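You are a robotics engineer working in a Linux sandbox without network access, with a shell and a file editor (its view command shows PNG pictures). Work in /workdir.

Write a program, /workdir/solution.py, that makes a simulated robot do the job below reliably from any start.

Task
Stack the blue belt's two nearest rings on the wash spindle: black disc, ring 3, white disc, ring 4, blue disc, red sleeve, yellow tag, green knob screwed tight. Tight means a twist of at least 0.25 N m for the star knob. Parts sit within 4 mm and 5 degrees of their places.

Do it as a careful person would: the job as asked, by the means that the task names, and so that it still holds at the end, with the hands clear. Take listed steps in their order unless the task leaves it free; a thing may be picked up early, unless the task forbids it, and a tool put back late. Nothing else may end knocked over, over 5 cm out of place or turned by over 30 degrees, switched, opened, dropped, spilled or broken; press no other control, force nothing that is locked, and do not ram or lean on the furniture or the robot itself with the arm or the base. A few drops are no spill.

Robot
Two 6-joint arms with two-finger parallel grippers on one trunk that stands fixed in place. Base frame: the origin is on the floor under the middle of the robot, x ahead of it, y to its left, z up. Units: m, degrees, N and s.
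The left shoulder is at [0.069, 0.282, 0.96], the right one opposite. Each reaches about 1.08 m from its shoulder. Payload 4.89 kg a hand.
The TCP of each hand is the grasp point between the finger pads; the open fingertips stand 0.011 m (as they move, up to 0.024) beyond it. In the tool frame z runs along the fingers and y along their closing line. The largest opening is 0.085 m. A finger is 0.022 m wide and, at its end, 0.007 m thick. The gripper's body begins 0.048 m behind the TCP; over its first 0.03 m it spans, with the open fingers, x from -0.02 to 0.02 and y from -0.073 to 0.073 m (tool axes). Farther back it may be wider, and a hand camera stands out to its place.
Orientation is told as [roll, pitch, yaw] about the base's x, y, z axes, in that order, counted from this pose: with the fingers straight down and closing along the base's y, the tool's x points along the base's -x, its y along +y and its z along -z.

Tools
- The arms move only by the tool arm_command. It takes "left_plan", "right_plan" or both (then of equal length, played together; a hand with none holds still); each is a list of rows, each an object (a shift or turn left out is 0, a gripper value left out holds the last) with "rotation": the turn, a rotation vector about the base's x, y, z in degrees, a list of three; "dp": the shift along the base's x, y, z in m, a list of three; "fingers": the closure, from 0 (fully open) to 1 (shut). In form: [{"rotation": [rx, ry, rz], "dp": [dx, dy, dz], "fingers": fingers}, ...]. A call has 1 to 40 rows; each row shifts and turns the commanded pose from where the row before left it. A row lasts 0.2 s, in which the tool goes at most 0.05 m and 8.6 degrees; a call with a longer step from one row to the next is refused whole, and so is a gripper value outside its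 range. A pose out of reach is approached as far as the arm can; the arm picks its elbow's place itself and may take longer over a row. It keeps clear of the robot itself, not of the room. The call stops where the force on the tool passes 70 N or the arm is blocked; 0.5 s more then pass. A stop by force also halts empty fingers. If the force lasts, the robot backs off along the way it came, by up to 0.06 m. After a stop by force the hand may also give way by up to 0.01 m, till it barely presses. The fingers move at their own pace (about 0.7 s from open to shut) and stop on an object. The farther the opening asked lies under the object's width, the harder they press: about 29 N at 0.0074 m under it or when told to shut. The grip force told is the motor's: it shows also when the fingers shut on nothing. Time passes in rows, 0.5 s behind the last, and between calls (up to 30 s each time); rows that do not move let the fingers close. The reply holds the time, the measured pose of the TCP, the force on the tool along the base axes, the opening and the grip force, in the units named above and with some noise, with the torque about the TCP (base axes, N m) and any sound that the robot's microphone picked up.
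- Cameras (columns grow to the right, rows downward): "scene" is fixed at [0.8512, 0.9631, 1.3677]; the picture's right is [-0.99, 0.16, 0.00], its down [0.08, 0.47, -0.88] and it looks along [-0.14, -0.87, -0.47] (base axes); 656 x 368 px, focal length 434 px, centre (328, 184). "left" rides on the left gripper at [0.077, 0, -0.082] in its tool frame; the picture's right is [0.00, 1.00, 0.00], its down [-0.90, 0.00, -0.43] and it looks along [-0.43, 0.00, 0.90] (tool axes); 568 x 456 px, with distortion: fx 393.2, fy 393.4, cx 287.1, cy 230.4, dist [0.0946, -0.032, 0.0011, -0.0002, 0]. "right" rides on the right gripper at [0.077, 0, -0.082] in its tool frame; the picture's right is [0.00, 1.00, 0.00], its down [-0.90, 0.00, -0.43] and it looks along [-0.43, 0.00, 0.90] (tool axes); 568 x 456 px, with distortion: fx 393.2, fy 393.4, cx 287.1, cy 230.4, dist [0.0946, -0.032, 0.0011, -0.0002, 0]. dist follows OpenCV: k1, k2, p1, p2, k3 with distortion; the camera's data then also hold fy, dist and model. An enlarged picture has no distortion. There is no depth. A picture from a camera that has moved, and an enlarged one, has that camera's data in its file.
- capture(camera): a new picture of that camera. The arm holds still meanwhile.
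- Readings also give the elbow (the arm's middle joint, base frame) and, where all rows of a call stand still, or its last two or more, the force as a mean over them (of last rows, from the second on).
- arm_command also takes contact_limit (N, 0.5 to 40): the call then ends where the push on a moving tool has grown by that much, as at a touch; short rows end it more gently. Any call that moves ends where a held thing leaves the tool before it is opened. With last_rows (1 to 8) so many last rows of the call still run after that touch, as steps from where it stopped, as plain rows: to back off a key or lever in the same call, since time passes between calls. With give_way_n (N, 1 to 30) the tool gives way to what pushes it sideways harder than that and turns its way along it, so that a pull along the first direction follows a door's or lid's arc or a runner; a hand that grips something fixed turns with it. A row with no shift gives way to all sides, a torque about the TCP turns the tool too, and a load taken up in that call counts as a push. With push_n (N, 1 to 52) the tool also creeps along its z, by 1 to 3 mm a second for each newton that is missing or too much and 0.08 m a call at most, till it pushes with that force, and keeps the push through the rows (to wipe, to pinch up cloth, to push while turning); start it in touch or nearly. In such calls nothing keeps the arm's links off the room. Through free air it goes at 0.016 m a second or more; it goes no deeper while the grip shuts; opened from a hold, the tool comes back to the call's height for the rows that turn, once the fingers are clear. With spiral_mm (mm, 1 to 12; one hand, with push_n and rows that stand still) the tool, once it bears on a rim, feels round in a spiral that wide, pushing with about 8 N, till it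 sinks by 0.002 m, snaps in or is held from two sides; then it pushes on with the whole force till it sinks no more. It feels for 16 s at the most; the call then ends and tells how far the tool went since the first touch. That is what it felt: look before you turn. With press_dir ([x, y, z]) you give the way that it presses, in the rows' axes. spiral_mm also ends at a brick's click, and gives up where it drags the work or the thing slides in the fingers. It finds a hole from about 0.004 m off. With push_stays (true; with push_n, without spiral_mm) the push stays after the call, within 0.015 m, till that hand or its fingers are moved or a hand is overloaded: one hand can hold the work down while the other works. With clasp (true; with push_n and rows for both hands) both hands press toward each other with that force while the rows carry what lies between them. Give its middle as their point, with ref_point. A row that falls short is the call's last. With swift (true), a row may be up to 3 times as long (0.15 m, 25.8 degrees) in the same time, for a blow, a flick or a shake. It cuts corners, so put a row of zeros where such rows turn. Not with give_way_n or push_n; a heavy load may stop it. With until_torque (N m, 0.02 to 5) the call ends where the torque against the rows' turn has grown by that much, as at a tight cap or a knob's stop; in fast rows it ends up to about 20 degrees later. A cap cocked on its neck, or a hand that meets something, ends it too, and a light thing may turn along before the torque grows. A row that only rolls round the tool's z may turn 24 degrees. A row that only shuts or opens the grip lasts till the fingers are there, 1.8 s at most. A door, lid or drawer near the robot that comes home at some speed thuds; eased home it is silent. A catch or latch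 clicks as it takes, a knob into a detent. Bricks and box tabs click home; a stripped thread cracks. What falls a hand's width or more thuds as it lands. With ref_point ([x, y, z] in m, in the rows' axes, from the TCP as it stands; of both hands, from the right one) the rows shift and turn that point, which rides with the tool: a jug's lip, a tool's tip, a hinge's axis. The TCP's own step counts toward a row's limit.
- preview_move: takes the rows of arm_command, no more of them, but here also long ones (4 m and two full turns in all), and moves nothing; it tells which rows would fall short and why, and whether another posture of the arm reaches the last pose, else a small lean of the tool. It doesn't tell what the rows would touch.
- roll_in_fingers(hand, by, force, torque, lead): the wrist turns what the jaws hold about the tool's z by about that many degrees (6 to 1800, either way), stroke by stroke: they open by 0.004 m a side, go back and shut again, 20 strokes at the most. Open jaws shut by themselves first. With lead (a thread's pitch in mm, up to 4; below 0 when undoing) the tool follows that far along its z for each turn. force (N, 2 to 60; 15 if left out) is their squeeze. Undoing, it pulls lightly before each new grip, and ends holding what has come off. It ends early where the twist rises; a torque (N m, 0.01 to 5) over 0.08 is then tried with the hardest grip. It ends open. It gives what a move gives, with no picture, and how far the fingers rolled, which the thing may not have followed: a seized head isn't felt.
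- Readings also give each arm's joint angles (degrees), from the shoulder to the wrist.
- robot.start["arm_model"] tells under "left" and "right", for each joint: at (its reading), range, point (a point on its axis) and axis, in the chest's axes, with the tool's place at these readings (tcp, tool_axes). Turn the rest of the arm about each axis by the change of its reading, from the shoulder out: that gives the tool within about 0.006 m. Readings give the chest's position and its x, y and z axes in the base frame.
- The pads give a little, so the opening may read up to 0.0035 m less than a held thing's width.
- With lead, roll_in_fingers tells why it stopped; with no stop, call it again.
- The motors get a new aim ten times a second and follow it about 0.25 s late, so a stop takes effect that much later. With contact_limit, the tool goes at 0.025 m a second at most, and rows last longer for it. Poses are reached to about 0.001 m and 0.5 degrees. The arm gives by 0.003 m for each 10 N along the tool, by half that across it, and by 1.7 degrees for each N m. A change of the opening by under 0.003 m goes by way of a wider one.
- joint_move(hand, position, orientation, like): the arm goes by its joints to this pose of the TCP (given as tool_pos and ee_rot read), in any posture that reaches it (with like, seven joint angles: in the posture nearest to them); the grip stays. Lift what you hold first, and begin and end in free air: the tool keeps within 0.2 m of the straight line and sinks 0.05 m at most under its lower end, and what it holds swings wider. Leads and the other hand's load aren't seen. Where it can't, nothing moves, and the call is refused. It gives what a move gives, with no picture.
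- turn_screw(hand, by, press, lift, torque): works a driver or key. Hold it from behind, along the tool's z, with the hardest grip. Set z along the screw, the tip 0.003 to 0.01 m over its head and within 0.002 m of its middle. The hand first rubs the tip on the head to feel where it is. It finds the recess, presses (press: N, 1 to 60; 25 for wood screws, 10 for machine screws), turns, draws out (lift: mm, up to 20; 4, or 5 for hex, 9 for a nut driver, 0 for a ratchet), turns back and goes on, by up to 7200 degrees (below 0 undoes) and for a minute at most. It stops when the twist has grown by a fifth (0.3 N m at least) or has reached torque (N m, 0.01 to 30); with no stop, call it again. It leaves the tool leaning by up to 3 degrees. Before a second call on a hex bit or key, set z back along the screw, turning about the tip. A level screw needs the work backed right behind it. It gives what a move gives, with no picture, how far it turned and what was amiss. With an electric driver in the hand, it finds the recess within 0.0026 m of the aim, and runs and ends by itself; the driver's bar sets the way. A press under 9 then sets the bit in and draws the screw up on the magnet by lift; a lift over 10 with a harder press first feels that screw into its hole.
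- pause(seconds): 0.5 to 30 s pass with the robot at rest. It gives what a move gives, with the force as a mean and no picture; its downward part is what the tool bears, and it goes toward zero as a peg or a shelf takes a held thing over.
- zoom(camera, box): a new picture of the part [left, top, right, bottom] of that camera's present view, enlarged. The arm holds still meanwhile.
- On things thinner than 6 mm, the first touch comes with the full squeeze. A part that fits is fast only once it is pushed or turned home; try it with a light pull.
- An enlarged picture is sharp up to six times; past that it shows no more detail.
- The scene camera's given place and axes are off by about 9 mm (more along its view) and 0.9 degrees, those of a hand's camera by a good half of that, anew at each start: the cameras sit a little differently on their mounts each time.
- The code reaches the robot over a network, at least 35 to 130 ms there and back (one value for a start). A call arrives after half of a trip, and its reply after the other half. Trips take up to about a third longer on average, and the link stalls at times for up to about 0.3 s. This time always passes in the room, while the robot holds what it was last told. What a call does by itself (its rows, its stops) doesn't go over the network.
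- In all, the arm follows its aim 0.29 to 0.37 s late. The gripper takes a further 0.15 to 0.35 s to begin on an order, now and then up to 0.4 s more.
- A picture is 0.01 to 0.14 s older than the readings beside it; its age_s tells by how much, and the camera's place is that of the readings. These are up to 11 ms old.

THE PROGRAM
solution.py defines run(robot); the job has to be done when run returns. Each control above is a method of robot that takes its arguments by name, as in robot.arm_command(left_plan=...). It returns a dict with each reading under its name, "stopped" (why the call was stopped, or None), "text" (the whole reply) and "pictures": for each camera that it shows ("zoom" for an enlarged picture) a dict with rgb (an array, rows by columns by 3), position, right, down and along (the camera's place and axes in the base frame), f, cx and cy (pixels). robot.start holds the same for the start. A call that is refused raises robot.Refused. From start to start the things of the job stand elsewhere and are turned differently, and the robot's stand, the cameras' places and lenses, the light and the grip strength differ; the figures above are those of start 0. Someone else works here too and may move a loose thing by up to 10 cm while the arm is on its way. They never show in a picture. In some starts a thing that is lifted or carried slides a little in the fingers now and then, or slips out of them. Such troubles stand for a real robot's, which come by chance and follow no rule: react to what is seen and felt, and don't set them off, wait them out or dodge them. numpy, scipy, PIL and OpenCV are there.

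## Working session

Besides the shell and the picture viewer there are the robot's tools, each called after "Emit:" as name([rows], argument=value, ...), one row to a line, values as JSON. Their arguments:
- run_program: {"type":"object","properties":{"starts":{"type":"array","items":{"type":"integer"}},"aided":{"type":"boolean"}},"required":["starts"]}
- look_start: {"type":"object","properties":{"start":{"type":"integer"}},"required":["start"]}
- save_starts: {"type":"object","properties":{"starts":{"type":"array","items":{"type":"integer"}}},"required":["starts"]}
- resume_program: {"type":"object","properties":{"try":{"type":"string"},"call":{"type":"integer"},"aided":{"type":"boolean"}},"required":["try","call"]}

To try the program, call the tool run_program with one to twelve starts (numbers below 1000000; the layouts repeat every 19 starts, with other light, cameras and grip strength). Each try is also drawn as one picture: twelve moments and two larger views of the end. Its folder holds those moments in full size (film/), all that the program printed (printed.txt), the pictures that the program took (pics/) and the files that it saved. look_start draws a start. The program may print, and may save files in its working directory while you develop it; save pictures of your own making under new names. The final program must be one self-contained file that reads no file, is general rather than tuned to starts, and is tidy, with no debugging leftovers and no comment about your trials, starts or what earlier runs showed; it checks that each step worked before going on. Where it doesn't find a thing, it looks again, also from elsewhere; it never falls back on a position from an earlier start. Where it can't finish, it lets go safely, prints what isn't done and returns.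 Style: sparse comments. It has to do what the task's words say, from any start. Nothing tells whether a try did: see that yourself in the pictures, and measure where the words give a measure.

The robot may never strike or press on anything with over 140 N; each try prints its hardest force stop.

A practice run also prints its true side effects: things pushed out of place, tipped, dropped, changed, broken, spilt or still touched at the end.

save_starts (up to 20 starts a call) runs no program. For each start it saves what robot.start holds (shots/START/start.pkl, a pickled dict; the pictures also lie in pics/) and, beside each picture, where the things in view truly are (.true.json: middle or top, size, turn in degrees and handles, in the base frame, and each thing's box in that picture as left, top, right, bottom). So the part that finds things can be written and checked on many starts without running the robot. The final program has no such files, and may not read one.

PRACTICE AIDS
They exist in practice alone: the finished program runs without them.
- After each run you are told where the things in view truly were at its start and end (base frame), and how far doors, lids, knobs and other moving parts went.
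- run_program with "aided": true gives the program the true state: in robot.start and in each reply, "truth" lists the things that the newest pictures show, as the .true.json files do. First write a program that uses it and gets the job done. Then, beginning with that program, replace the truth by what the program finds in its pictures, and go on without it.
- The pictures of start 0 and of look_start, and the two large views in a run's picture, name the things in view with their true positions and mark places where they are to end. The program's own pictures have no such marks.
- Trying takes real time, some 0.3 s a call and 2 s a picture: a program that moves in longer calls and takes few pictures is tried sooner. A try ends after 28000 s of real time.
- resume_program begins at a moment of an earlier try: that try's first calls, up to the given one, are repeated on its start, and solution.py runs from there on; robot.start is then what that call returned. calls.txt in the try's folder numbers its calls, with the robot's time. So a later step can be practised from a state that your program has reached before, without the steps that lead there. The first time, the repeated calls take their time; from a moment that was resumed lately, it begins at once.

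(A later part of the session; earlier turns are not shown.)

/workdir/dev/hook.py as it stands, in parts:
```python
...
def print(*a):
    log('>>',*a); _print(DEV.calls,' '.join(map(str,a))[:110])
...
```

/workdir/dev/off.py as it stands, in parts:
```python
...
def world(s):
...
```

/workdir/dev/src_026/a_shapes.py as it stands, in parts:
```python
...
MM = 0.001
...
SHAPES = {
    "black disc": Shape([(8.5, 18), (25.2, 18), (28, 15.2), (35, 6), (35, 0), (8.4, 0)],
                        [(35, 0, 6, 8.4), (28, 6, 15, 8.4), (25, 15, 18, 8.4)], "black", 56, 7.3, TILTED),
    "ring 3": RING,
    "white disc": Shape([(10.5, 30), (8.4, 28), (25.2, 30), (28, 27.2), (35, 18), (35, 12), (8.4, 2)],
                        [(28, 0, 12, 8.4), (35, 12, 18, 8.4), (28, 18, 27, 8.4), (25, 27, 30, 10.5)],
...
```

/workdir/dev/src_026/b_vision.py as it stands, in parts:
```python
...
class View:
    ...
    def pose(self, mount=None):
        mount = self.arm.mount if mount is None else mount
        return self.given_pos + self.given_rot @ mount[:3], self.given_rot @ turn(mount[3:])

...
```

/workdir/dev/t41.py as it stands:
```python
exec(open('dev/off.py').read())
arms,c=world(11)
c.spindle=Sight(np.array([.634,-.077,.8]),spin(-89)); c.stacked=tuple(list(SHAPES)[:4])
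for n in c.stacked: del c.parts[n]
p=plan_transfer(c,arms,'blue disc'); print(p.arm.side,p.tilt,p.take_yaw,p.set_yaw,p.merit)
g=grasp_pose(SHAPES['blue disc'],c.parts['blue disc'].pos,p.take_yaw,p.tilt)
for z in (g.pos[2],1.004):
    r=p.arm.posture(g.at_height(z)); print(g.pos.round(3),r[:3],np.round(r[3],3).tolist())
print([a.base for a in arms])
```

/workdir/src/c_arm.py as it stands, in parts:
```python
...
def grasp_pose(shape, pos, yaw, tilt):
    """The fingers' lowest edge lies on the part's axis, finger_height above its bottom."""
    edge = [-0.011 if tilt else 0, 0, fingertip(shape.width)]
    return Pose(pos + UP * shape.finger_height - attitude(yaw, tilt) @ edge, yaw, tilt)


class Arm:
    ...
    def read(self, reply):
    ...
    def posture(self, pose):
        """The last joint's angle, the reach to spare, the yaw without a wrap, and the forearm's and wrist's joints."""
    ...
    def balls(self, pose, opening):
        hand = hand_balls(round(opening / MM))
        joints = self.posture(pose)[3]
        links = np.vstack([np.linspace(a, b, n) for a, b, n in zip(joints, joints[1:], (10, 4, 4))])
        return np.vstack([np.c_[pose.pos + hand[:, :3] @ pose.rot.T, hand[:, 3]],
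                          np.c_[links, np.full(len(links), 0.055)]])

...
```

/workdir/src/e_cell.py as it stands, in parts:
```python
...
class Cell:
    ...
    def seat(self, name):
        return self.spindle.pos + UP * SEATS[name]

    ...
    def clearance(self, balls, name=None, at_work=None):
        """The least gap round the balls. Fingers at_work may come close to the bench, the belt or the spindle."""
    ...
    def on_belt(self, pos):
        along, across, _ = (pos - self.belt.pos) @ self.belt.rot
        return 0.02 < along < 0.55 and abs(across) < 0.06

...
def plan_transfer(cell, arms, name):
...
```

```bash
cd /workdir; cat src/c_arm.py src/d_reading.py src/e_cell.py
```

```text
class Pose:
    def __init__(self, pos, yaw, tilt):
        self.pos, self.yaw, self.tilt = np.array(pos, float), yaw, tilt
        self.rot, self.level = attitude(yaw, tilt), spin(yaw)

    def moved(self, shift):
        return Pose(self.pos + shift, self.yaw, self.tilt)

    def backed(self, back, up):
        return self.moved(self.level @ [back, 0, up])

    def at_height(self, z):
        return self.moved(UP * (z - self.pos[2]))


def viewpoint(target, distance, yaw, tilt):
    """The tool pose from which the hand's camera looks at target."""
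    return Pose(target - attitude(yaw, tilt) @ (CAMERA_PLACE + distance * CAMERA_AXIS), yaw, tilt)


def grasp_pose(shape, pos, yaw, tilt):
    """The fingers' lowest edge lies on the part's axis, finger_height above its bottom."""
    edge = [-0.011 if tilt else 0, 0, fingertip(shape.width)]
    return Pose(pos + UP * shape.finger_height - attitude(yaw, tilt) @ edge, yaw, tilt)


class Arm:
    def __init__(self, robot, side):
        self.robot, self.side = robot, side
        model = robot.start["arm_model"][side]
        points, axes = np.array(model["point"]) + robot.start["chest position"], np.array(model["axis"])
        self.base = np.r_[points[0, :2], points[1, 2]]
        self.upper, self.fore = (np.linalg.norm(np.cross(points[b] - points[a], axes[1])) for a, b in ((1, 3), (3, 4)))
        self.link = abs((points[6] - points[5]) @ axes[5])
        self.tool = abs((np.array(model["tcp"]) - model["point"][5]) @ axes[6])
        self.offset = (points[5] - self.base) @ axes[1]
        self.rest = Pose([0.35, np.sign(self.base[1]) * 0.62, 1.2], 0, 0)
        self.neighbour = self.upper_arm(self.rest) * [1, -1, 1]
        self.mount, self.calibrated, self.blocked = np.zeros(6), False, []
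        self.read(robot.start)

    def read(self, reply):
        self.pos = np.array(reply[f"{self.side}_tool_pos"])
        self.rot = Rotation.from_euler("xyz", reply[f"{self.side}_ee_rot"], degrees=True).as_matrix() @ FINGERS_DOWN
        self.opening, self.squeeze = reply[f"{self.side}_opening"], reply[f"{self.side}_finger_force"]
        yaw = np.degrees(np.arctan2(-self.rot[0, 1], self.rot[1, 1]))
        fingers = self.rot[:, 2] @ spin(yaw)
        self.pose = Pose(self.pos, yaw, np.degrees(np.arctan2(-fingers[0], -fingers[2])))
        return reply

    def heading(self, point):
        d = point - self.base
        return np.degrees(np.arctan2(d[1], d[0]) - np.arcsin(np.clip(self.offset / np.hypot(*d[:2]), -1, 1)))

    def posture(self, pose):
        """The last joint's angle, the reach to spare, the yaw without a wrap, and the forearm's and wrist's joints."""
        wrist = pose.pos - self.tool * pose.rot[:, 2]
        heading = self.heading(wrist)
        out, side = spin(heading).T[:2]
        link = -unit(np.cross(pose.rot[:, 2], side))
        roll = np.degrees(np.arctan2(np.cross(link, pose.rot[:, 0]) @ pose.rot[:, 2], link @ pose.rot[:, 0]))
        knuckle = wrist + self.link * link
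        end = knuckle - self.offset * side
        span = np.linalg.norm(end - self.base)
        rise = np.arctan2(end[2] - self.base[2], (end - self.base) @ out) + np.arccos(
            np.clip((self.upper ** 2 + span ** 2 - self.fore ** 2) / (2 * self.upper * span), -1, 1))
        elbow = self.base + self.upper * (np.cos(rise) * out + np.sin(rise) * UP)
        yaw = pose.yaw + 360 * round((heading - roll - pose.yaw) / 360)
        return roll, self.upper + self.fore - span, yaw, (elbow, end, knuckle, wrist)

    def upper_arm(self, pose):
        elbow, _, _, wrist = self.posture(pose)[3]
        return np.linspace(self.base, elbow, 12) + self.offset * spin(self.heading(wrist))[:, 1]

    def reaches(self, pose):
        """Whether the arm can take this pose while the other one rests."""
        roll, spare, _, joints = self.posture(pose)
        room = np.linalg.norm(np.array(joints)[:, None] - self.neighbour, axis=2).min()
        return abs(roll) < 168 and 3 * MM < spare < 0.56 and pose.pos[0] > 0.3 and room > 0.16

    def setbacks(self, pose):
        """How often the hand has been stopped on its way to much the same pose."""
        return sum(apart(pose.pos, goal.pos) < 0.05 and abs((pose.yaw - goal.yaw + 180) % 360 - 180) < 30
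                   for goal in self.blocked)

    def within_reach(self, pose):
        for _ in range(80):
            if self.posture(pose)[1] > 2 * MM:
                break
            pose = pose.moved(unit((self.base - pose.pos) * [1, 1, 0]) * 8 * MM)
        return pose

    def balls(self, pose, opening):
        hand = hand_balls(round(opening / MM))
        joints = self.posture(pose)[3]
        links = np.vstack([np.linspace(a, b, n) for a, b, n in zip(joints, joints[1:], (10, 4, 4))])
        return np.vstack([np.c_[pose.pos + hand[:, :3] @ pose.rot.T, hand[:, 3]],
                          np.c_[links, np.full(len(links), 0.055)]])

    def path(self, start, goal):
        """Poses along the straight way, turning so that the last joint stays within its range."""
        first, last = self.posture(start)[2], self.posture(goal)[2]
        angle = np.hypot(last - first, goal.tilt - start.tilt)
        count = int(max(np.linalg.norm(goal.pos - start.pos) / 0.04, angle / 8))
        poses = []
        for t in np.arange(1, count + 1) / (count + 1):
            pose = self.within_reach(Pose(start.pos + t * (goal.pos - start.pos), first + t * (last - first),
                                          start.tilt + t * (goal.tilt - start.tilt)))
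            for _ in range(20):
                roll, _, yaw, _ = self.posture(pose)
                if abs(roll) < 171 and abs(yaw - pose.yaw) < 1:
                    break
                pose = Pose(pose.pos, pose.yaw + 2 * np.sign(self.heading(pose.pos) - pose.yaw), pose.tilt)
            poses.append(pose)
        return poses + [goal]

    def play(self, rows, **options):
        """Runs the rows; returns why they were stopped, or None."""
        for i in range(0, len(rows), 40):
            reply = self.read(self.robot.arm_command(**{f"{self.side}_plan": rows[i:i + 40]}, **options))
            if reply["stopped"]:
                return reply["stopped"]
        return None

    def rows(self, goals, step):
        rows, pos, rot = [], self.pos, self.rot
        for start, goal in zip([self.pose, *goals], goals):
            for pose in self.path(start, goal):
                shift, twist = pose.pos - pos, np.degrees(rotvec(pose.rot @ rot.T))
                count = int(max(np.linalg.norm(shift) / step, np.linalg.norm(twist) / 8.3)) + 1
                rows += [{"dp": (shift / count).tolist(), "rotation": (twist / count).tolist()}] * count
                pos, rot = pose.pos, pose.rot
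        return rows

    def move(self, *goals, step=0.045, tolerance=8 * MM):
        stopped = self.play(self.rows(goals, step) + [STILL])
        if stopped or np.linalg.norm(self.pos - goals[-1].pos) > tolerance:
            if "left the tool" in (stopped or ""):
                raise Retry(f"the part slipped out of the {self.side} hand")
            self.blocked.append(goals[-1])
            raise Retry(stopped or f"the {self.side} hand did not arrive")

    def settle(self, goal, tolerance=0.6 * MM):
        for _ in range(4):
            error = (self.pos - goal.pos) * [1, 1, 0.7]
            if np.linalg.norm(error) < tolerance and np.linalg.norm(rotvec(self.rot @ goal.rot.T)) < 0.007:
                break
            self.move(goal, step=0.01)

    def feel(self, goal, step, force, **options):
        """Moves until it touches something; tells whether it did."""
        return bool(self.play(self.rows([goal], step), contact_limit=force, **options))

    def set_fingers(self, opening):
        self.play([{"fingers": float(np.clip(1 - opening / FULL_OPENING, 0, 1))}])

    def holds(self, shape):
        return -4.5 * MM < self.opening - shape.width < 2.5 * MM

    def grips_anything(self):
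        self.play([STILL] * 4)
        return self.opening > 5 * MM and self.squeeze > 3

    def look(self):
        return View(self.robot.capture(camera=self.side)["pictures"][self.side], self)

    def look_closer(self, view, points):
        pixels = view.project(points)
        size = np.array(view.free.shape[::-1])
        low, high = np.clip(pixels.min(0) - 12, 0, size - 60), np.clip(pixels.max(0) + 12, 60, size)
        box = [*low.astype(int).tolist(), *np.maximum(high, low + 60).astype(int).tolist()]
        return View(self.robot.zoom(camera=self.side, box=box)["pictures"]["zoom"], self)
STROKES = {
    "ring 3": [[(-0.2, 0.1), (0.02, 0), (0.17, 0.17), (0.1, 0.3), (-0.07, 0.46), (0.1, 0.6), (0.21, 0.72),
                (0.13, 0.91), (0, 1), (-0.2, 0.91)]],
    "ring 4": [[(0.04, 0), (-0.23, 0.65), (0.23, 0.64)], [(0.11, 0.29), (0.09, 1)]],
}


def find_belt(view, height):
    """The middle of the blue belt's near end, with x along the belt."""
    pixels, x, y = view.flatten(np.r_[view.pose()[0][:2] + [0.2, 0], height], 0.4, 2 * MM)
    red, green, blue = view.sample(pixels, view.rgb).astype(float).transpose(2, 0, 1)
    mask = (blue > 1.5 * red + 8) & (blue > 1.3 * green) & (view.sample(pixels, view.free) > 0)
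    _, labels, stats, _ = cv2.connectedComponentsWithStats(
        cv2.morphologyEx(mask.astype(np.uint8), cv2.MORPH_CLOSE, np.ones((5, 5))))
    if len(stats) < 2:
        return None
    largest = labels == 1 + stats[1:, cv2.CC_STAT_AREA].argmax()
    corners = cv2.boxPoints(cv2.minAreaRect(np.float32(np.c_[x[largest], y[largest]] / MM))) * MM
    short, long = sorted((corners[1] - corners[0], corners[2] - corners[1]), key=np.linalg.norm)
    if not 0.1 < np.linalg.norm(short) < 0.145 or np.linalg.norm(long) < 0.22:
        return None
    long = long * np.sign(long @ corners.mean(0))
    end = np.r_[corners.mean(0) - long / 2, height]
    if not view.sees(end[None] - 0.02 * np.r_[unit(long), 0])[0]:
        return None
    return Sight(end, spin(np.degrees(np.arctan2(long[1], long[0]))))


def unroll_wall(view, pos, other):
    """The ink on the side of a ring that faces the camera, upright, at two pixels a millimetre."""
    eye = view.pose()[0]
    facing = np.arctan2(*(eye - pos)[1::-1])
    a, z = np.meshgrid(facing + np.arange(-100, 101) / 80, np.arange(49, 2, -1) * 0.5 * MM)
    points = pos + np.dstack([RING.radius * np.cos(a), RING.radius * np.sin(a), z])
    grey = view.sample(view.project(points), view.rgb).astype(np.float32).mean(2) + 4
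    ink = 1 - grey / cv2.morphologyEx(cv2.GaussianBlur(grey, (0, 0), 1), cv2.MORPH_CLOSE, np.ones((9, 9)))
    ink[~view.sees(points)] = 0
    ink[RING.hides(points.reshape(-1, 3) - other, eye - other).reshape(ink.shape)] = 0
    return cv2.GaussianBlur(np.clip(ink, 0, 0.5), (0, 0), 1.2)


def digit_score(ink, digit):
    """How well the strokes of the digit, in any likely size and slant, match the ink."""
    ink, best = cv2.copyMakeBorder(ink, 8, 8, 0, 0, cv2.BORDER_CONSTANT), 0.0
    for height, width, slope in product((30, 34, 38, 42), (0.85, 1, 1.2), (-0.15, 0, 0.15)):
        template = np.zeros((height + 10, 36), np.uint8)
        for x, y in (np.array(stroke).T for stroke in STROKES[digit]):
            line = np.c_[18 + height * (width * x + slope * (y - 0.5)), 5 + height * y]
            cv2.polylines(template, [np.int32(line * 8)], False, 255, 2, cv2.LINE_AA, 3)
        template = cv2.GaussianBlur(np.float32(template), (0, 0), 1.5)
        best = max(best, cv2.matchTemplate(ink, template, cv2.TM_CCOEFF_NORMED).max())
    return best


def calibrate(arm, sightings, places, bench, bench_doubt):
    """Adjusts the camera's mount, the things' places and the bench's height to the sightings.

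    A sighting is (view, name, height above the bench, pixel)."""
    names = sorted({name for _, name, _, _ in sightings})

    def misfit(x):
        spots = dict(zip(names, x[7:].reshape(-1, 2)))
        errors = [view.project(np.r_[spots[name], x[6] + height], x[:6]) - pixel
                  for view, name, height, pixel in sightings]
        return np.r_[np.ravel(errors), x[:3] / 0.04, x[3:6] / 0.08, 0.4 * (x[6] - bench) / bench_doubt]

    x = np.r_[arm.mount, bench, np.ravel([places[name][:2] for name in names])]
    for scale in (4, 0.6):
        x = least_squares(misfit, x, loss="cauchy", f_scale=scale, x_scale=MM).x
    arm.mount = x[:6]
    return {name: np.r_[xy, x[6]] for name, xy in zip(names, x[7:].reshape(-1, 2))}, np.median(abs(misfit(x)))
# The fixed machinery, in mm from the middle of the blue belt's near end: x from, x to, y from, y to, height.
END_STOP = (-14, -2, -72, 73, 96)
SENSORS = [(20, 46, 72, 85, 103), (22, 46, -75, -69, 102)]
CONVEYORS = [(-14, 900, -74, 76, 80), (68, 900, 174, 282, 74), (77, 900, 167, 282, 98), (68, 900, -220, -80, 83)]
TRAY_AND_SCALE = (-18, 900, 312, 850, 36)
BINS = (-30, 900, 830, 1200, 300)
MACHINERY = np.array([END_STOP, *SENSORS, *CONVEYORS, TRAY_AND_SCALE, BINS]) * MM
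LEVEL_SLANT = 8


def distance_outside(*excess):
    """The distance to a box or post, from how far a point lies outside each of its bounds."""
    excess = np.array(excess)
    return np.linalg.norm(np.maximum(excess, 0), axis=0) + np.minimum(excess.max(0), 0)


class Cell:
    """What is known of the bench and of the things on it."""

    def __init__(self):
        self.bench = USUAL_BENCH_HEIGHT
        self.belt = self.spindle = None
        self.parts, self.stacked, self.spots = {}, (), []

    def seat(self, name):
        return self.spindle.pos + UP * SEATS[name]

    def machinery_gap(self, points, tops=MACHINERY[:, 4]):
        x, y = ((points - self.belt.pos) @ self.belt.rot).T[:2, :, None]
        x0, x1, y0, y1, _ = MACHINERY.T
        return distance_outside(np.maximum(x0 - x, x - x1), np.maximum(y0 - y, y - y1),
                                points[:, 2:] - self.bench - tops).min(1)

    def spindle_gap(self, points):
        x, y, z = ((points - self.spindle.pos) @ self.spindle.rot).T
        gaps = [distance_outside(abs(x) - PLATE[0], abs(y) - PLATE[1], z - PLATE[2])]
        gaps += [distance_outside(np.hypot(x, y) - r, z - top) for r, _, top, _ in spindle_shape(self.stacked).walls]
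        return np.min(gaps, axis=0)

    def parts_gap(self, points, without):
        gaps = [distance_outside(np.hypot(*(points - part.pos).T[:2]) - SHAPES[name].radius,
                                 points[:, 2] - part.pos[2] - SHAPES[name].height)
                for name, part in self.parts.items() if name != without]
        return np.min([np.ones(len(points)), *gaps], axis=0)

    def clearance(self, balls, name=None, at_work=None):
        """The least gap round the balls. Fingers at_work may come close to the bench, the belt or the spindle."""
        points, radius = balls[:, :3], balls[:, 3]
        exempt = (radius == 0) * float(at_work is not None)
        machinery = self.machinery_gap(points)
        if at_work == "belt":
            lowered = np.where(MACHINERY[:, 4] == BELT_HEIGHT, 0, MACHINERY[:, 4])
            machinery = np.where(exempt, self.machinery_gap(points, lowered), machinery)
        gaps = [points[:, 2] - self.bench + exempt, machinery, self.parts_gap(points, name),
                self.spindle_gap(points) + exempt * (at_work == "spindle")]
        return (np.min(gaps, axis=0) - radius).min()

    def leaves_room(self, balls, name):
        """Whether a load may pass here, even if someone has just shifted the spindle."""
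        x, y, z = (balls[:, :3] - self.spindle.pos).T
        berth = distance_outside(np.hypot(x, y) - 0.11, z - SPINDLE_HEIGHT) - balls[:, 3]
        return min(berth.min(), self.clearance(balls, name)) > 0.015

    def on_open_bench(self, pos):
        return self.machinery_gap(np.r_[pos[:2], self.bench][None])[0] > 0.005

    def on_belt(self, pos):
        along, across, _ = (pos - self.belt.pos) @ self.belt.rot
        return 0.02 < along < 0.55 and abs(across) < 0.06

    def lies_flat(self, sight):
        rise = min(abs(sight.pos[2] - level) for level in (self.bench, self.belt.pos[2]))
        return slant(sight.rot[:, 2]) < LEVEL_SLANT and rise < 7.5 * MM

    def front_margin(self, pos):
        """How far pos lies behind the foremost spot that is known to be on the bench."""
        return max((pos - spot) @ self.belt.rot[:, 0] for spot in self.spots)

    def free_spots(self, name):
        """Places between known spots of the bench, the roomiest first."""
        spots = np.array([a + t * (b - a) for a, b in combinations(self.spots, 2) for t in np.linspace(0, 1, 7)])
        room = np.min([self.machinery_gap(spots), self.spindle_gap(spots), self.parts_gap(spots, name)], axis=0)
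        merit = np.minimum(room, 0.09) + np.minimum([self.front_margin(spot) for spot in spots], 0.06)
        return [spots[i] for i in np.argsort(-merit) if room[i] > SHAPES[name].radius + 0.015]


def staging_pose(seated, name):
    """Beside and above the spindle's tip, where the camera sees it past the part."""
    return seated.backed(0.04 + 0.07 * min(seated.tilt, 45) / 45, SPINDLE_HEIGHT - SEATS[name] + 0.02)


def stances(cell, arm, name, pos, tilt, least_gap):
    """(merit, last joint's angle, yaw) of each way in which the arm can take or set the part at pos."""
    shape, found = SHAPES[name], []
    place = "spindle" if apart(pos, cell.spindle.pos) < MM else "belt" if cell.on_belt(pos) else "bench"
    for yaw in np.arange(-180, 180, 5 if least_gap > 0 else 2.5):
        pose = grasp_pose(shape, pos, yaw, tilt)
        rise = SPINDLE_HEIGHT - SEATS[name] + 0.015 if place == "spindle" else 0.05
        if not (arm.reaches(pose) and arm.reaches(pose.backed(0, rise))):
            continue
        gap = cell.clearance(arm.balls(pose, shape.span), name, place)
        roll, spare, _, _ = arm.posture(pose)
        merit = np.interp(gap / MM, (-5, 2, 6, 12, 20), (-2.5, 0.5, 1.1, 1.6, 2))
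        merit += 0.5 * min(spare / 0.04, 1) - 0.02 * max(abs(roll) - 155, 0)
        staging, setbacks = staging_pose(pose, name), arm.setbacks(pose)
        if place == "spindle":
            merit += 8 * min(cell.front_margin(staging.pos) - 0.05, 0)
            setbacks += arm.setbacks(staging)
        if gap > least_gap and setbacks < 3 and (place != "spindle" or arm.reaches(staging)):
            found.append((merit - 3 * setbacks, roll, yaw))
    return found


class Plan:
    """How to carry a part: to the spindle, or first to a relay spot on the bench."""

    def __init__(self, merit, arm, tilt, take_yaw, set_yaw, relay):
        self.merit, self.arm, self.tilt, self.relay = merit, arm, tilt, relay
        self.take_yaw, self.set_yaw = take_yaw, set_yaw


def plan_transfer(cell, arms, name):
    tilts = SHAPES[name].tilts

    def ways(pos):
        return {(arm, tilt): stances(cell, arm, name, pos, tilt, least_gap) for arm, tilt in product(arms, tilts)}

    def best(takes, sets, relay=None):
        plans = (Plan(tilts[tilt] + a[0] + b[0] - 0.004 * abs(a[1] - b[1]), arm, tilt, a[2], b[2], relay)
                 for arm, tilt in takes for a, b in product(takes[arm, tilt], sets[arm, tilt]))
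        return max(plans, key=lambda plan: plan.merit, default=None)

    # The models of hand and machinery are generous, so a slight overlap is a last resort, guarded by touch.
    for least_gap in (2 * MM, -4 * MM):
        takes, sets = ways(cell.parts[name].pos), ways(cell.seat(name))
        if plan := best(takes, sets):
            return plan
        if any(takes.values()) and any(sets.values()):
            for spot in cell.free_spots(name)[:30]:
                between = ways(spot)
                if best(between, sets) and (plan := best(takes, between, spot)):
                    return plan
    raise GiveUp(f"no hand can bring the {name} to the spindle")


def plan_righting(cell, arms, name, sight):
    """A grip across the part's lean from which it can be set down level: arm, pose, free spot and yaw there."""
    shape, axis, grips = SHAPES[name], sight.rot[:, 2], []
    way, lean = np.degrees(np.arctan2(axis[1], axis[0])), slant(axis)
    approaches = [(way, lean), (way + 180, -lean)] if lean > LEVEL_SLANT else product(range(0, 360, 10), [0])
    for (yaw, lean), arm, tilt in product(approaches, arms, (0, 15, 30, 45, 60)):
        offset = grasp_pose(shape, 1.5 * MM * UP, 0, tilt).pos
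        grasp = Pose(sight.pos + leaning(yaw, lean) @ offset, yaw, tilt + lean)
        if -36 < grasp.tilt < 65 and arm.reaches(grasp) and arm.reaches(grasp.backed(0, 0.05)):
            gap = cell.clearance(arm.balls(grasp, shape.span), name) - 0.01 * arm.setbacks(grasp)
            grips.append((gap, arm, grasp, tilt))
    for (gap, arm, grasp, tilt), spot in product(sorted(grips, key=lambda grip: -grip[0]), cell.free_spots(name)[:8]):
        if gap > -3 * MM and (sets := stances(cell, arm, name, spot, tilt, 2 * MM)):
            return arm, grasp, spot, max(sets)[2]
    return None
```

```bash
cd /workdir; cat src/f_survey.py
```

```text
SPINDLE = "spindle"
# Rows of views over the bench, from the belt's near end: along it, across it, and the hand's yaw and tilt.
SWEEPS = [(-0.11, (0.62, 0.38, 0.14, -0.1), 0, 8), (-0.22, (-0.22, 0.02, 0.26, 0.5, 0.74), 0, 25),
          (-0.05, (0.55, 0.3, 0.05, -0.2), 45, 0), (-0.05, (-0.1, 0.15, 0.4, 0.65), -45, 0)]
BELT_VIEWS = [(0.8, -0.27), (0.92, -0.27), (0.7, -0.27), (0.8, -0.1), (0.8, -0.44), (0.8, 0.1)]
# Swing from the arm's heading, tilt, distance, and how far the aim lies back and aside.
CALIBRATION_VIEWS = [(-135, 50, 0.32, 0.03, 0.09), (-120, 45, 0.31, 0.03, -0.09), (-70, -15, 0.36, 0, 0),
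                     (0, 25, 0.45, 0.04, 0.12), (0, 25, 0.3, 0.03, -0.08), (70, -15, 0.36, 0, 0),
                     (120, 45, 0.31, 0.03, 0.09), (135, 50, 0.32, 0.03, -0.09)]


class Scout:
    """Moves one arm at a time and keeps the cell's model up to date."""

    def __init__(self, robot):
        self.robot, self.cell = robot, Cell()
        self.arms = [Arm(robot, side) for side in ("left", "right")]

    @property
    def safe_height(self):
        return self.cell.bench + SPINDLE_HEIGHT + 0.055

    def travel(self, arm, goal, tolerance=8 * MM):
        """Goes up, across above everything, and down, once the other arm has made room."""
        for other in self.arms:
            if other is not arm and apart(other.pos, other.rest.pos) > 0.03:
                self.fly(other, other.rest)
        self.fly(arm, goal, tolerance)

    def fly(self, arm, goal, tolerance=0.03):
        up, over = (arm.within_reach(pose.at_height(max(self.safe_height, pose.pos[2]))) for pose in (arm.pose, goal))
        arm.move(up, over, goal, tolerance=tolerance)

    def nearest_arm(self, point):
        return min(self.arms, key=lambda arm: apart(arm.base, point))

    def look_at(self, target, distance, yaw, tilt, arm=None):
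        arm = arm or self.nearest_arm(target)
        self.travel(arm, arm.within_reach(viewpoint(target, distance, yaw, tilt)), tolerance=np.inf)
        return arm.look()

    def shape(self, name):
        return spindle_shape(self.cell.stacked) if name == SPINDLE else SHAPES[name]

    def survey(self):
        cell = self.cell
        for arm in self.arms:
            arm.set_fingers(FULL_OPENING)
        self.survey_belt()
        found = self.survey_bench([SPINDLE, *BENCH_PARTS])
        for arm in self.arms:
            self.calibrate_camera(arm, found)
        cell.spindle = found.pop(SPINDLE)
        cell.parts = found
        cell.spots = [sight.pos for sight in (cell.spindle, *found.values())]
        self.survey_rings()

    def survey_belt(self):
        height = self.cell.bench + BELT_HEIGHT
        for x, y in BELT_VIEWS:
            self.cell.belt = find_belt(self.look_at(np.array([x, y, height]), 0.44, 0, -5), height)
            if self.cell.belt:
                return
        raise GiveUp("the blue belt was not found")

    def sweep(self, along, across, yaw, tilt):
        belt = self.cell.belt
        return [(np.r_[(belt.pos + belt.rot @ [along, y, 0])[:2], self.cell.bench], 0.47, yaw, tilt) for y in across]

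    def survey_bench(self, names):
        """Sweeps the bench, and takes further looks at whatever was seen poorly or only in part."""
        found = {}
        for sweep in SWEEPS:
            for outlook in self.sweep(*sweep):
                self.note_sights(found, names, *outlook)
            for name, yaw in product(list(found), (0, 60, -60)):
                if found[name].support < 0.55:
                    self.note_sights(found, [name], found[name].pos, 0.42, yaw, 0)
            found = {name: sight for name, sight in found.items() if sight.support > 0.42}
            if len(found) == len(names):
                return found
        raise GiveUp(f"not found on the bench: {', '.join(name for name in names if name not in found)}")

    def note_sights(self, found, names, target, *outlook):
        target = np.r_[target[:2], self.cell.bench]
        view = self.look_at(target, *outlook)
        for name in names:
            for sight in find(view, self.shape(name), target, 0.3):
                sight.support *= view.covers(self.shape(name), sight.pos)
                if self.cell.on_open_bench(sight.pos) and (name not in found or sight.support > found[name].support):
                    found[name] = sight

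    def calibrate_camera(self, arm, found):
        """Looks at the same things from all round to learn how the camera sits on the hand."""
        for count in (2, 3, 4):
            nearest = sorted(found.values(), key=lambda sight: apart(sight.pos, arm.base))[:count]
            target = np.mean([sight.pos for sight in nearest], axis=0) + 0.02 * UP
            views = []
            for swing, tilt, distance, back, aside in CALIBRATION_VIEWS:
                yaw = arm.heading(target) + swing
                views.append(self.look_at(target + spin(yaw) @ [back, aside, 0], distance, yaw, tilt, arm))
            for reach in (0.045, 0.015, 0.015, 0.006):
                sightings = [item for view, name in product(views, found)
                             for item in self.sightings(view, name, found[name], reach)]
                names = [name for _, name, _, _ in sightings]
                sightings = [item for item in sightings if names.count(item[1]) > 1]
                if len(sightings) < 8:
                    break
                doubt = MM if any(other.calibrated for other in self.arms if other is not arm) else 0.02
                places = {name: sight.pos for name, sight in found.items()}
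                places, error = calibrate(arm, sightings, places, self.cell.bench, doubt)
                for name, pos in places.items():
                    found[name].pos, self.cell.bench = pos, pos[2]
                for sight in found.values():
                    sight.pos[2] = self.cell.bench
                arm.calibrated = reach < 0.01 and error < 0.5 and len(sightings) >= 14
            if arm.calibrated:
                return
            found.update(self.survey_bench(list(found)))
        raise GiveUp(f"the {arm.side} camera could not be calibrated")

    def sightings(self, view, name, known, reach):
        shape = self.shape(name)
        if view.covers(shape, known.pos) < 0.8:
            return []
        for sight in find(view, shape, known.pos, reach, yaws_near(known.rot, 4)):
            known.rot = sight.rot
            heights = (PLATE[2], SPINDLE_HEIGHT) if shape.plate else (shape.height,)
            return [(view, name, h, view.project(sight.pos + h * UP)) for h in heights]
        return []

    def survey_rings(self):
        cell = self.cell
        height = cell.bench + BELT_HEIGHT
        for along, yaw in ((0.12, 0), (0.2, 35), (0.2, -35), (0.3, 0)):
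            target = np.r_[(cell.belt.pos + along * cell.belt.rot[:, 0])[:2], height]
            view = self.look_at(target, 0.4, yaw, 0)
            cell.belt = find_belt(view, height) or cell.belt
            rings = [ring for ring in find(view, RING, target, 0.3) if cell.on_belt(ring.pos)]
            rings = sorted(rings, key=lambda ring: ring.pos @ cell.belt.rot[:, 0])[:2]
            if len(rings) == 2 and apart(rings[0].pos, rings[1].pos) > 0.075:
                cell.parts.update(zip(RINGS, self.in_numbered_order(rings)))
                return
        raise GiveUp("two rings were not found on the blue belt")

    def in_numbered_order(self, rings):
        """Reads the numbers on the rings' sides; one of them settles both."""
        for yaw, index in product((0, 55, -55, 100, -100), (0, 1)):
            ring, other = rings[index], rings[1 - index]
            view = self.look_at(ring.pos, 0.33, yaw, -12)
            view = view.arm.look_closer(view, ring.pos + RING.hull())
            sight = fit(view, RING, ring.pos, ring.rot, (3, 3, 0.5, 0, 0, 0), widths=(10, 6, 4, 3))
            scores = [digit_score(unroll_wall(view, sight.pos, other.pos), name) for name in RINGS]
            if max(scores) > 0.78 and max(scores) - min(scores) > 0.1:
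                return (ring, other) if scores[0] > scores[1] else (other, ring)
        print("The rings' numbers could not be read; they are taken in their order on the belt.")
        return rings

    def refresh(self, view, target, wanted):
        """Notes the things that have moved. Tells whether the wanted one is seen and whether any has moved."""
        seen, moved = False, False
        for name, known in [(SPINDLE, self.cell.spindle), *self.cell.parts.items()]:
            sight = self.search_view(view, name, known, target, np.inf if name == wanted else 0.13)
            if sight and np.linalg.norm(sight.pos - known.pos) > 5 * MM:
                if view.covers(self.shape(name), sight.pos) < 0.6:
                    continue
                known.pos, known.rot, moved = sight.pos, sight.rot, True
            seen |= bool(sight) and name == wanted
        return seen, moved

    def search_view(self, view, name, known, target, reach):
        """The best match for a thing round target and within reach of its known place, or None."""
        cell, shape = self.cell, self.shape(name)
        in_place = find_again(view, shape, known)
        if (in_place and in_place.support > 0.6) or apart(known.pos, target) > reach + 0.25:
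            return in_place
        sights = [sight for sight in find(view, shape, np.r_[target[:2], cell.bench], 0.22)
                  if cell.on_open_bench(sight.pos)]
        if name in RINGS:
            sights += [sight for sight in find(view, shape, np.r_[target[:2], cell.belt.pos[2]], 0.22)
                       if cell.on_belt(sight.pos) and (sight.pos - known.pos) @ cell.belt.rot[:, 0] < 0.12]
        others = [part.pos for other, part in cell.parts.items() if other != name and SHAPES[other] is shape]
        others += [] if name == SPINDLE else [cell.spindle.pos]
        sights = [sight for sight in sights
                  if apart(sight.pos, known.pos) < reach and all(apart(sight.pos, pos) > 0.04 for pos in others)]
        return max(filter(None, [in_place, *sights]), key=lambda sight: sight.support, default=None)

    def outlook(self, spot, swing):
        return spot, 0.4, self.nearest_arm(spot).heading(spot) + swing, 10

    def locate(self, name, near=None):
        """Looks for a thing round where it was last seen, then all over the bench."""
        cell = self.cell
        last = (cell.spindle if name == SPINDLE else cell.parts[name]).pos
        spots = [last] if near is None or apart(near, last) < 0.03 else [near, last]
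        outlooks = [self.outlook(spot, swing) for swing in (0, 70, -70) for spot in spots]
        outlooks += [outlook for sweep in (*SWEEPS, (0.12, (0,), 0, 0)) for outlook in self.sweep(*sweep)]
        for target, *outlook in outlooks:
            if self.refresh(self.look_at(target, *outlook), target, name)[0]:
                return
        raise GiveUp(f"the {name} was not found again")

    def find_askew(self, name, near):
        """The part's pose if it leans or lies on something close to near, or None."""
        cell, sights = self.cell, []
        views = [self.look_at(*self.outlook(near, swing)) for swing in (-70, 0, 70)]
        levels = (cell.bench, cell.belt.pos[2]) if name in RINGS else (cell.bench,)
        for dx, dy, level in product((-0.11, 0, 0.11), (-0.11, 0, 0.11), levels):
            sights += find_in_space(views, SHAPES[name], np.array([near[0] + dx, near[1] + dy, level + 0.025]))
        for sight in ranked(sights):
            best_here = ranked(other for other in sights if np.linalg.norm(other.pos - sight.pos) < 0.02)[0]
            if sight.support > 0.5 and not cell.lies_flat(best_here) and apart(sight.pos, cell.spindle.pos) > 0.02:
                return best_here
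        return None
```

```bash
cd /workdir; cat src/g_job.py
```

```text
TIGHT_TORQUE = 0.4
THREAD_PITCH = 1.5
THREAD_START = 143 * MM


class Load:
    """A part in the fingers, in the tool's axes."""

    def __init__(self, arm, name, sight):
        self.arm, self.name, self.shape = arm, name, SHAPES[name]
        self.origin, self.origin_yaw = sight.pos, arm.pose.yaw
        self.note(sight)

    def note(self, sight):
        self.pos, self.rot = (sight.pos - self.arm.pos) @ self.arm.rot, self.arm.rot.T @ sight.rot

    @property
    def sight(self):
        return Sight(self.arm.pos + self.arm.rot @ self.pos, self.arm.rot @ self.rot)

    def pose_for(self, pos, yaw):
        """The tool pose that holds the part upright at pos."""
        tilt = np.degrees(np.arctan2(self.rot[0, 2], -self.rot[2, 2]))
        return Pose(pos - attitude(yaw, tilt) @ self.pos, yaw, tilt)

    def balls(self, pose):
        hull = pose.pos + (self.pos + self.shape.hull() @ self.rot.T) @ pose.rot.T
        return np.vstack([self.arm.balls(pose, self.shape.width), np.c_[hull, np.zeros(len(hull))]])

    def check(self):
        if not self.arm.holds(self.shape):
            raise Retry(f"the {self.name} left the fingers")

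    def measure(self, view):
        """Finds how the part sits in the fingers now."""
        self.check()
        known, level = self.sight, self.arm.pose.level
        sights = []
        for sink in np.arange(0, 17, 2) * MM:
            sunk = known.pos - sink * UP
            sights += [fit(view, self.shape, pos, known.rot, (3, 2, 2, 0.1, 1, 0), level, (4, 3, 2, 2, 1.5))
                       for pos in (sunk, scan(view, self.shape, sunk, 0.012)[0][1])]
            best = max(sights, key=lambda s: s.support - 0.01 * abs(s.pos[2] - known.pos[2]) / MM)
            if best.support > 0.8:
                break
        if best.support < 0.35:
            raise Retry(f"the {self.name} is not seen in the fingers")
        self.note(best)
        view.mask(best.pos + self.shape.hull() @ best.rot.T, 3)
        return best


class Job(Scout):
    def __init__(self, robot):
        super().__init__(robot)
        self.load, self.tight = None, False

    def stack(self, name):
        troubled = False
        for _ in range(12):
            try:
                if troubled:
                    self.recover(name)
                    troubled = False
                if name not in self.cell.stacked:
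                    self.transfer(name)
                if name in self.cell.stacked:
                    return
            except Retry as trouble:
                print(f"Trying again: {trouble}.")
                troubled = True
        raise GiveUp(f"the {name} could not be set on the spindle")

    def transfer(self, name):
        plan = plan_transfer(self.cell, self.arms, name)
        if not self.take(plan, name):
            return
        if plan.relay is not None:
            self.set_down(plan.relay, plan.set_yaw)
            return
        if not self.load_on_shaft():
            self.bring_over_spindle(plan.set_yaw)
        self.set_on_spindle()

    def take(self, plan, name):
        """Grips the part. Returns False if things have moved, so that the plan is out of date."""
        arm, shape, part = plan.arm, SHAPES[name], self.cell.parts[name]
        grasp = grasp_pose(shape, part.pos, plan.take_yaw, plan.tilt)
        self.approach(arm, name, grasp)
        seen, moved = self.refresh(arm.look(), part.pos, name)
        if moved:
            return False
        if not seen:
            raise Retry(f"the {name} is not where it was")
        self.go_down(arm, name, grasp.backed(0, shape.height - shape.finger_height + 0.015), 5 * MM)
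        sight = find_again(arm.look(), shape, part)
        if not sight:
            raise Retry(f"the {name} is not where it was")
        part.pos = sight.pos
        self.grip(arm, name, part, grasp_pose(shape, part.pos, plan.take_yaw, plan.tilt))
        return True

    def approach(self, arm, name, grasp):
        self.travel(arm, arm.within_reach(grasp.at_height(self.safe_height)))
        arm.set_fingers(SHAPES[name].span)

    def go_down(self, arm, name, goal, step):
        if arm.feel(goal, step, 6):
            arm.blocked.append(goal)
            raise Retry(f"the hand touched something on its way to the {name}")

    def grip(self, arm, name, sight, grasp):
        arm.settle(grasp.at_height(arm.pos[2]), MM)
        self.go_down(arm, name, grasp, 2.5 * MM)
        arm.settle(grasp, 0.8 * MM)
        arm.set_fingers(0)
        self.load = Load(arm, name, sight)
        self.load.pos[1] = 0
        self.load.check()

    def route(self, goal):
        """The way to goal, rising no higher and no sooner than it must."""
        load, arm = self.load, self.load.arm
        poses = [arm.pose, *arm.path(arm.pose, goal)]
        route, height = [], arm.pos[2] + 0.04
        for stretch in zip(poses, poses[1:] + [goal]):
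            while True:
                here, ahead = (arm.within_reach(pose.at_height(height)) for pose in stretch)
                balls = np.vstack([load.balls(here), load.balls(ahead)])
                if height > self.safe_height + 0.02 or self.cell.leaves_room(balls, load.name):
                    break
                height += 0.01
            route.append(here)
        return route + [goal]

    def carry(self, goal):
        load, arm, route = self.load, self.load.arm, self.route(goal)
        stopped = arm.feel(arm.pose.backed(0, 0.025), 5 * MM, 15)
        load.check()
        if stopped:
            raise Retry(f"the {load.name} did not come free")
        arm.move(*route, step=0.03)
        load.check()

    def set_down(self, pos, yaw):
        load, arm = self.load, self.load.arm
        self.carry(load.pose_for(pos + 0.035 * UP, yaw))
        with suppress(Retry):
            load.measure(arm.look())
        load.check()
        if not arm.feel(load.pose_for(pos + 6 * MM * UP, yaw), 4 * MM, 5):
            arm.feel(load.pose_for(pos - 0.012 * UP, yaw), 1.5 * MM, 4)
        self.cell.parts[load.name].pos = np.r_[load.sight.pos[:2], pos[2]]
        self.release()

    def release(self):
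        arm = self.load.arm
        arm.set_fingers(self.load.shape.span)
        self.load = None
        self.withdraw(arm)

    def withdraw(self, arm):
        """Rises by feel until the hand is above the machinery."""
        height = max(arm.pos[2] + 0.025, self.cell.bench + 0.12)
        if arm.feel(arm.pose.at_height(height), 5 * MM, 15, give_way_n=3):
            raise Retry(f"the {arm.side} hand is caught")
        arm.move(arm.within_reach(arm.pose.at_height(max(arm.pos[2], self.safe_height))), tolerance=0.02)

    def bring_over_spindle(self, yaw):
        cell, load, arm = self.cell, self.load, self.load.arm
        self.carry(staging_pose(load.pose_for(cell.seat(load.name), yaw), load.name))
        view = arm.look()
        load.measure(view)
        self.measure_spindle(view)
        above = cell.spindle.pos + (SPINDLE_HEIGHT + 8 * MM) * UP
        hover = load.pose_for(above, yaw)
        arm.move(hover.backed(0, 0.012), hover, step=0.025)
        load.measure(arm.look())
        arm.settle(load.pose_for(above, yaw))

    def measure_spindle(self, view):
        known = self.cell.spindle
        sight = self.search_view(view, SPINDLE, known, known.pos, 0.13)
        if not sight or apart(sight.pos, known.pos) > 0.015:
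            raise Retry("the spindle is not where it was")
        self.cell.spindle = sight

    def load_height(self):
        return self.load.sight.pos[2] - self.cell.bench

    def load_on_shaft(self):
        return apart(self.load.sight.pos, self.cell.spindle.pos) < 0.03 and self.load_height() < SPINDLE_HEIGHT + 5 * MM

    def set_on_spindle(self):
        cell, name, arm = self.cell, self.load.name, self.load.arm
        cell.parts[name].pos = cell.seat(name)
        outlook = staging_pose(self.load.pose_for(cell.seat(name), arm.pose.yaw), name).backed(0, 0.02)
        self.lower()
        if not cell.stacked:
            self.check_threaded()
        if name == KNOB:
            self.screw()
        self.release()
        self.fly(arm, arm.within_reach(outlook))
        if not self.is_seated(name, arm.look()):
            raise Retry(f"the {name} is not seen in its place")

    def lower(self):
        """Lowers the load on to its seat. Where it catches on a rim, the hand feels round for the way on."""
        load, arm, yaw = self.load, self.load.arm, self.load.arm.pose.yaw
        seat = THREAD_START if load.name == KNOB else SEATS[load.name]
        lowest_rim = seat + 3 * MM if load.name in RINGS else max(seat + 1.5 * MM, SHOULDER_HEIGHT - 6 * MM)
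        for attempt in range(6):
            self.descend(seat, 2 * attempt)
            if self.load_height() > lowest_rim and arm.holds(load.shape):
                arm.play([STILL] * 3, push_n=8, spiral_mm=5, press_dir=[0, 0, -1])
            load.check()
            if abs(self.load_height() - seat) > 3 * MM:
                load.measure(arm.look())
            if self.load_height() < SEATS[load.name] - 5 * MM:
                raise Retry(f"the {load.name} missed its seat")
            if self.load_height() < seat + (7 if load.name in RINGS else 4) * MM:
                return
            centred = self.cell.spindle.pos + (self.load_height() + 3 * MM) * UP
            arm.feel(load.pose_for(centred, yaw), MM, 8, give_way_n=2)
        raise Retry(f"the {load.name} would not go down the spindle")

    def descend(self, seat, extra_force):
        """Goes down to the first touch: gently over the shaft's shoulder and on to the seat, briskly between."""
        arm = self.load.arm
        for level, step, force in ((max(SHOULDER_HEIGHT - 8 * MM, seat + 8 * MM), 2 * MM, 4),
                                   (seat + 8 * MM, 4 * MM, 10), (seat - 0.018, 1.5 * MM, 6)):
            drop = self.load_height() - level
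            if drop > 3 * MM and arm.feel(arm.pose.backed(0, -drop), step, force + extra_force, give_way_n=2):
                return

    def check_threaded(self):
        """Beside the shaft the plate feels just like the first part's seat; a sideways nudge tells them apart."""
        arm, seated = self.load.arm, self.load.arm.pose
        arm.move(seated.backed(0, 4 * MM), step=2 * MM)
        if not arm.feel(seated.backed(5 * MM, 4 * MM), 0.5 * MM, 3):
            raise Retry(f"the {self.load.name} is not on the shaft")
        arm.move(seated, step=2 * MM)

    def rise_on_spindle(self, name, view, highest=0.0):
        """How far the part lies above its seat, or None if it is not seen there."""
        seat, shape = self.cell.seat(name), SHAPES[name]
        if name != KNOB:
            view = view.arm.look_closer(view, seat + np.vstack([shape.hull(), shape.hull() + highest * UP]))
            shaft = [circle(8 * MM, z, 12)[0] for z in (shape.height, SPINDLE_HEIGHT - SEATS[name])]
            view.mask(seat + np.vstack(shaft), 1)
        guesses = [seat + rise * UP for rise in np.arange(0, highest + MM, 3 * MM)]
        guesses += [scan(view, shape, guess, 3.5 * MM)[0][1] for guess in guesses]
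        sight = ranked(fit(view, shape, guess, np.eye(3), (1, 1, 4, 0, 0, 0), widths=widths)
                       for guess in guesses for widths in ((12, 8, 5, 3, 2, 1.5), (6, 4, 3, 2, 1.5)))[0]
        return sight.pos[2] - seat[2] if sight.support > 0.6 else None

    def screw(self):
        """Turns the knob down until it is tight, checking by sight that it follows the thread."""
        load, arm = self.load, self.load.arm
        seated_grip = arm.pos[2] - (self.load_height() - SEATS[KNOB])
        for _ in range(7):
            reply = arm.read(self.robot.roll_in_fingers(hand=arm.side, by=1440, force=15, torque=TIGHT_TORQUE,
                                                        lead=THREAD_PITCH))
            resisted = "torque" in (reply["stopped"] or "")
            rise = self.rise_on_spindle(KNOB, arm.look(), 12 * MM)
            if resisted:
                self.tight = rise is None or rise < 2.5 * MM
                break
            if rise is not None:
                arm.move(arm.pose.at_height(seated_grip + rise), step=2 * MM)
        if not self.tight:
            for _ in range(4):
                arm.read(self.robot.roll_in_fingers(hand=arm.side, by=-1440, force=25, lead=-THREAD_PITCH))
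                if arm.holds(load.shape):
                    break
            raise Retry("the knob did not run down its thread")

    def is_seated(self, name, view):
        cell = self.cell
        cell.spindle = find_again(view, spindle_shape(cell.stacked + (name,)), cell.spindle) or cell.spindle
        rise = self.rise_on_spindle(name, view)
        if rise is None or not -7 * MM < rise < 3.5 * MM or (name == KNOB and not self.tight):
            return False
        del cell.parts[name]
        cell.stacked += (name,)
        return True

    def put_back(self):
        """Sets the load down where it came from or, if it cannot be brought there, where it is."""
        load, arm = self.load, self.load.arm
        above_tip = arm.pose.backed(0, SPINDLE_HEIGHT + 0.01 - self.load_height())
        if arm.holds(load.shape) and not (self.load_on_shaft() and arm.feel(above_tip, 3 * MM, 12, give_way_n=2)):
            with suppress(Retry):
                self.set_down(load.origin, load.origin_yaw)
        if self.load and arm.grips_anything():
            arm.feel(arm.pose.backed(0, -self.load_height() - 0.01), 3 * MM, 4)
            self.release()

    def let_go(self):
        if self.load:
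            self.put_back()
        self.load = None
        for arm in self.arms:
            if arm.pos[2] < self.safe_height - 0.01:
                self.withdraw(arm)
            arm.set_fingers(FULL_OPENING)

    def recover(self, name):
        """Empties the hands and finds out where the spindle and the part are now."""
        cell, load = self.cell, self.load
        lost_at = load.sight.pos if load and not load.arm.holds(load.shape) else None
        self.let_go()
        near = np.r_[(cell.parts[name].pos if lost_at is None else lost_at)[:2], cell.bench]
        left_on_spindle = apart(near, cell.spindle.pos) < 0.04
        self.locate(SPINDLE)
        for yaw in (0, 50, -50) if left_on_spindle else ():
            view = self.look_at(cell.seat(name), 0.33, yaw, -12)
            if self.is_seated(name, view):
                return
            rise = self.rise_on_spindle(name, view, SPINDLE_HEIGHT - SEATS[name])
            if rise is not None:
                cell.parts[name].pos = cell.seat(name) + rise * UP
                return
        self.lay_flat(name, near)
        self.locate(name, near)

    def lay_flat(self, name, near):
        """Moves the part to a free spot if it lies askew and a hand can get at it."""
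        sight = self.find_askew(name, near)
        if sight and (plan := plan_righting(self.cell, self.arms, name, sight)):
            arm, grasp, spot, yaw = plan
            self.cell.parts[name].pos = np.r_[sight.pos[:2], self.cell.bench]
            self.approach(arm, name, grasp)
            self.go_down(arm, name, grasp.backed(0, 0.05), 5 * MM)
            self.grip(arm, name, sight, grasp)
            self.set_down(spot, yaw)

    def clear_hands(self):
        for _ in range(3):
            with suppress(Retry, self.robot.Refused):
                self.let_go()
                for arm in sorted(self.arms, key=lambda arm: arm.pos[2]):
                    self.fly(arm, arm.rest)
                return
        print("The hands could not be moved clear.")


def run(robot):
    job = Job(robot)
    try:
        for _ in range(2):
            with suppress(Retry):
                job.survey()
                break
        else:
            raise GiveUp("the hands were stopped while looking round")
        for name in SHAPES:
            job.stack(name)
    except (GiveUp, robot.Refused) as trouble:
        print(f"Stopped: {trouble}.")
    job.clear_hands()
    missing = [name for name in SHAPES if name not in job.cell.stacked]
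    print(f"Not done: {', '.join(missing)}." if missing else "All parts are stacked and the knob is tight.")
```

```bash
cd /workdir; time python3 dev/t41.py; time python3 dev/t31.py 6
```

```text
left 45 110 55 4.999099009817385
[0.478 0.37  0.844] (np.float64(-65.38739935095963), np.float64(0.5475256618394432), np.int64(110)) [[0.104, 0.454, 1.381], [0.262, 0.577, 1.044], [0.344, 0.472, 1.044], [0.42, 0.53, 1.015]]
[0.478 0.37  0.844] (np.float64(-65.38739935095963), np.float64(0.4630016203489907), np.int64(110)) [[-0.017, 0.36, 1.374], [0.262, 0.577, 1.205], [0.344, 0.472, 1.205], [0.42, 0.53, 1.175]]
[array([0.0601, 0.4199, 0.9601]), array([ 0.0601, -0.4201,  0.9601])]
114 109
(18, 1800, 'green knob', [0.564, 0.284], 93, 'tight -0.1')
(18, 1801, 'yellow tag', [0.604, 0.116], 21, 'tight -0.1')
(18, 1803, 'green knob', [0.668, 0.262], 46, 'tight -0.1')
(18, 1804, 'green knob', [0.628, 0.379], 100, 'tight -0.1')
(18, 1805, 'green knob', [0.592, 0.28], 87, 'tight -0.1')
real	0m1.153s
user	0m1.202s
sys	0m0.068s

real	7m13.656s
user	13m59.019s
sys	0m0.348s
```

```bash
cd /workdir; cat > dev/t44.py <<'E'
import os,sys
os.environ['OMP_NUM_THREADS']='1'; os.environ['OPENBLAS_NUM_THREADS']='1'
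exec(open('/workdir/dev/off.py').read())
def mk(th):
    def reaches(self, pose):
        roll, spare, _, joints = self.posture(pose)
        room = np.linalg.norm(np.array(joints)[:, None] - self.neighbour, axis=2).min()
        return abs(roll) < 168 and 3 * MM < spare < 0.56 and pose.pos[0] > 0.3 and room > th
    return reaches
def one(job):
    s,th=job; Arm.reaches=mk(th); arms,c=world(s); out=[]
    for n in SHAPES:
      for k in range(4):
        pl=plan_transfer(c,arms,n)
        A=grasp_pose(SHAPES[n],c.parts[n].pos,pl.take_yaw,pl.tilt); B=grasp_pose(SHAPES[n],c.seat(n) if pl.relay is None else pl.relay,pl.set_yaw,pl.tilt)
        g=(c.clearance(pl.arm.balls(A,SHAPES[n].span),n,'belt' if c.on_belt(c.parts[n].pos) else 'bench'),c.clearance(pl.arm.balls(B,SHAPES[n].span),n,'spindle' if pl.relay is None else 'bench'))
        out.append((n,pl.arm.side[0],pl.tilt,float(pl.take_yaw),float(pl.set_yaw),pl.relay is not None,round(g[0]*1e3,1),round(g[1]*1e3,1)))
        if pl.relay is None: break
        c.parts[n].pos=pl.relay
      del c.parts[n]; c.stacked+=(n,)
    return out
if __name__=='__main__':
    import multiprocessing as mp
    J=[(s,t) for s in range(19) for t in (0,0.16)]
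    R=dict(zip(J,mp.Pool(2).map(one,J)))
    for s in range(19):
        a,b=R[s,0],R[s,.16]
        for x in a:
            if x not in b: print(s,'old',*x)
        for x in b:
            if x not in a: print(s,'new',*x)
        print(s,'least gap',min(min(x[-2:]) for x in b),'relays',sum(x[5] for x in b))
E
time python3 dev/t44.py
```

```text
0 least gap 12.9 relays 0
1 least gap 12.9 relays 0
2 least gap 12.9 relays 0
3 least gap 12.9 relays 1
4 least gap 12.9 relays 0
5 least gap 12.9 relays 0
6 least gap 12.9 relays 0
7 least gap 11.3 relays 0
8 least gap 12.9 relays 0
9 least gap 12.9 relays 0
10 least gap 12.9 relays 0
11 least gap 12.9 relays 0
12 least gap 12.9 relays 0
13 least gap 12.9 relays 0
14 least gap 12.9 relays 0
15 least gap 12.9 relays 0
16 least gap 12.9 relays 0
17 least gap 10.4 relays 1
18 least gap -0.1 relays 1
real	2m7.977s
user	4m6.951s
sys	0m0.203s
```

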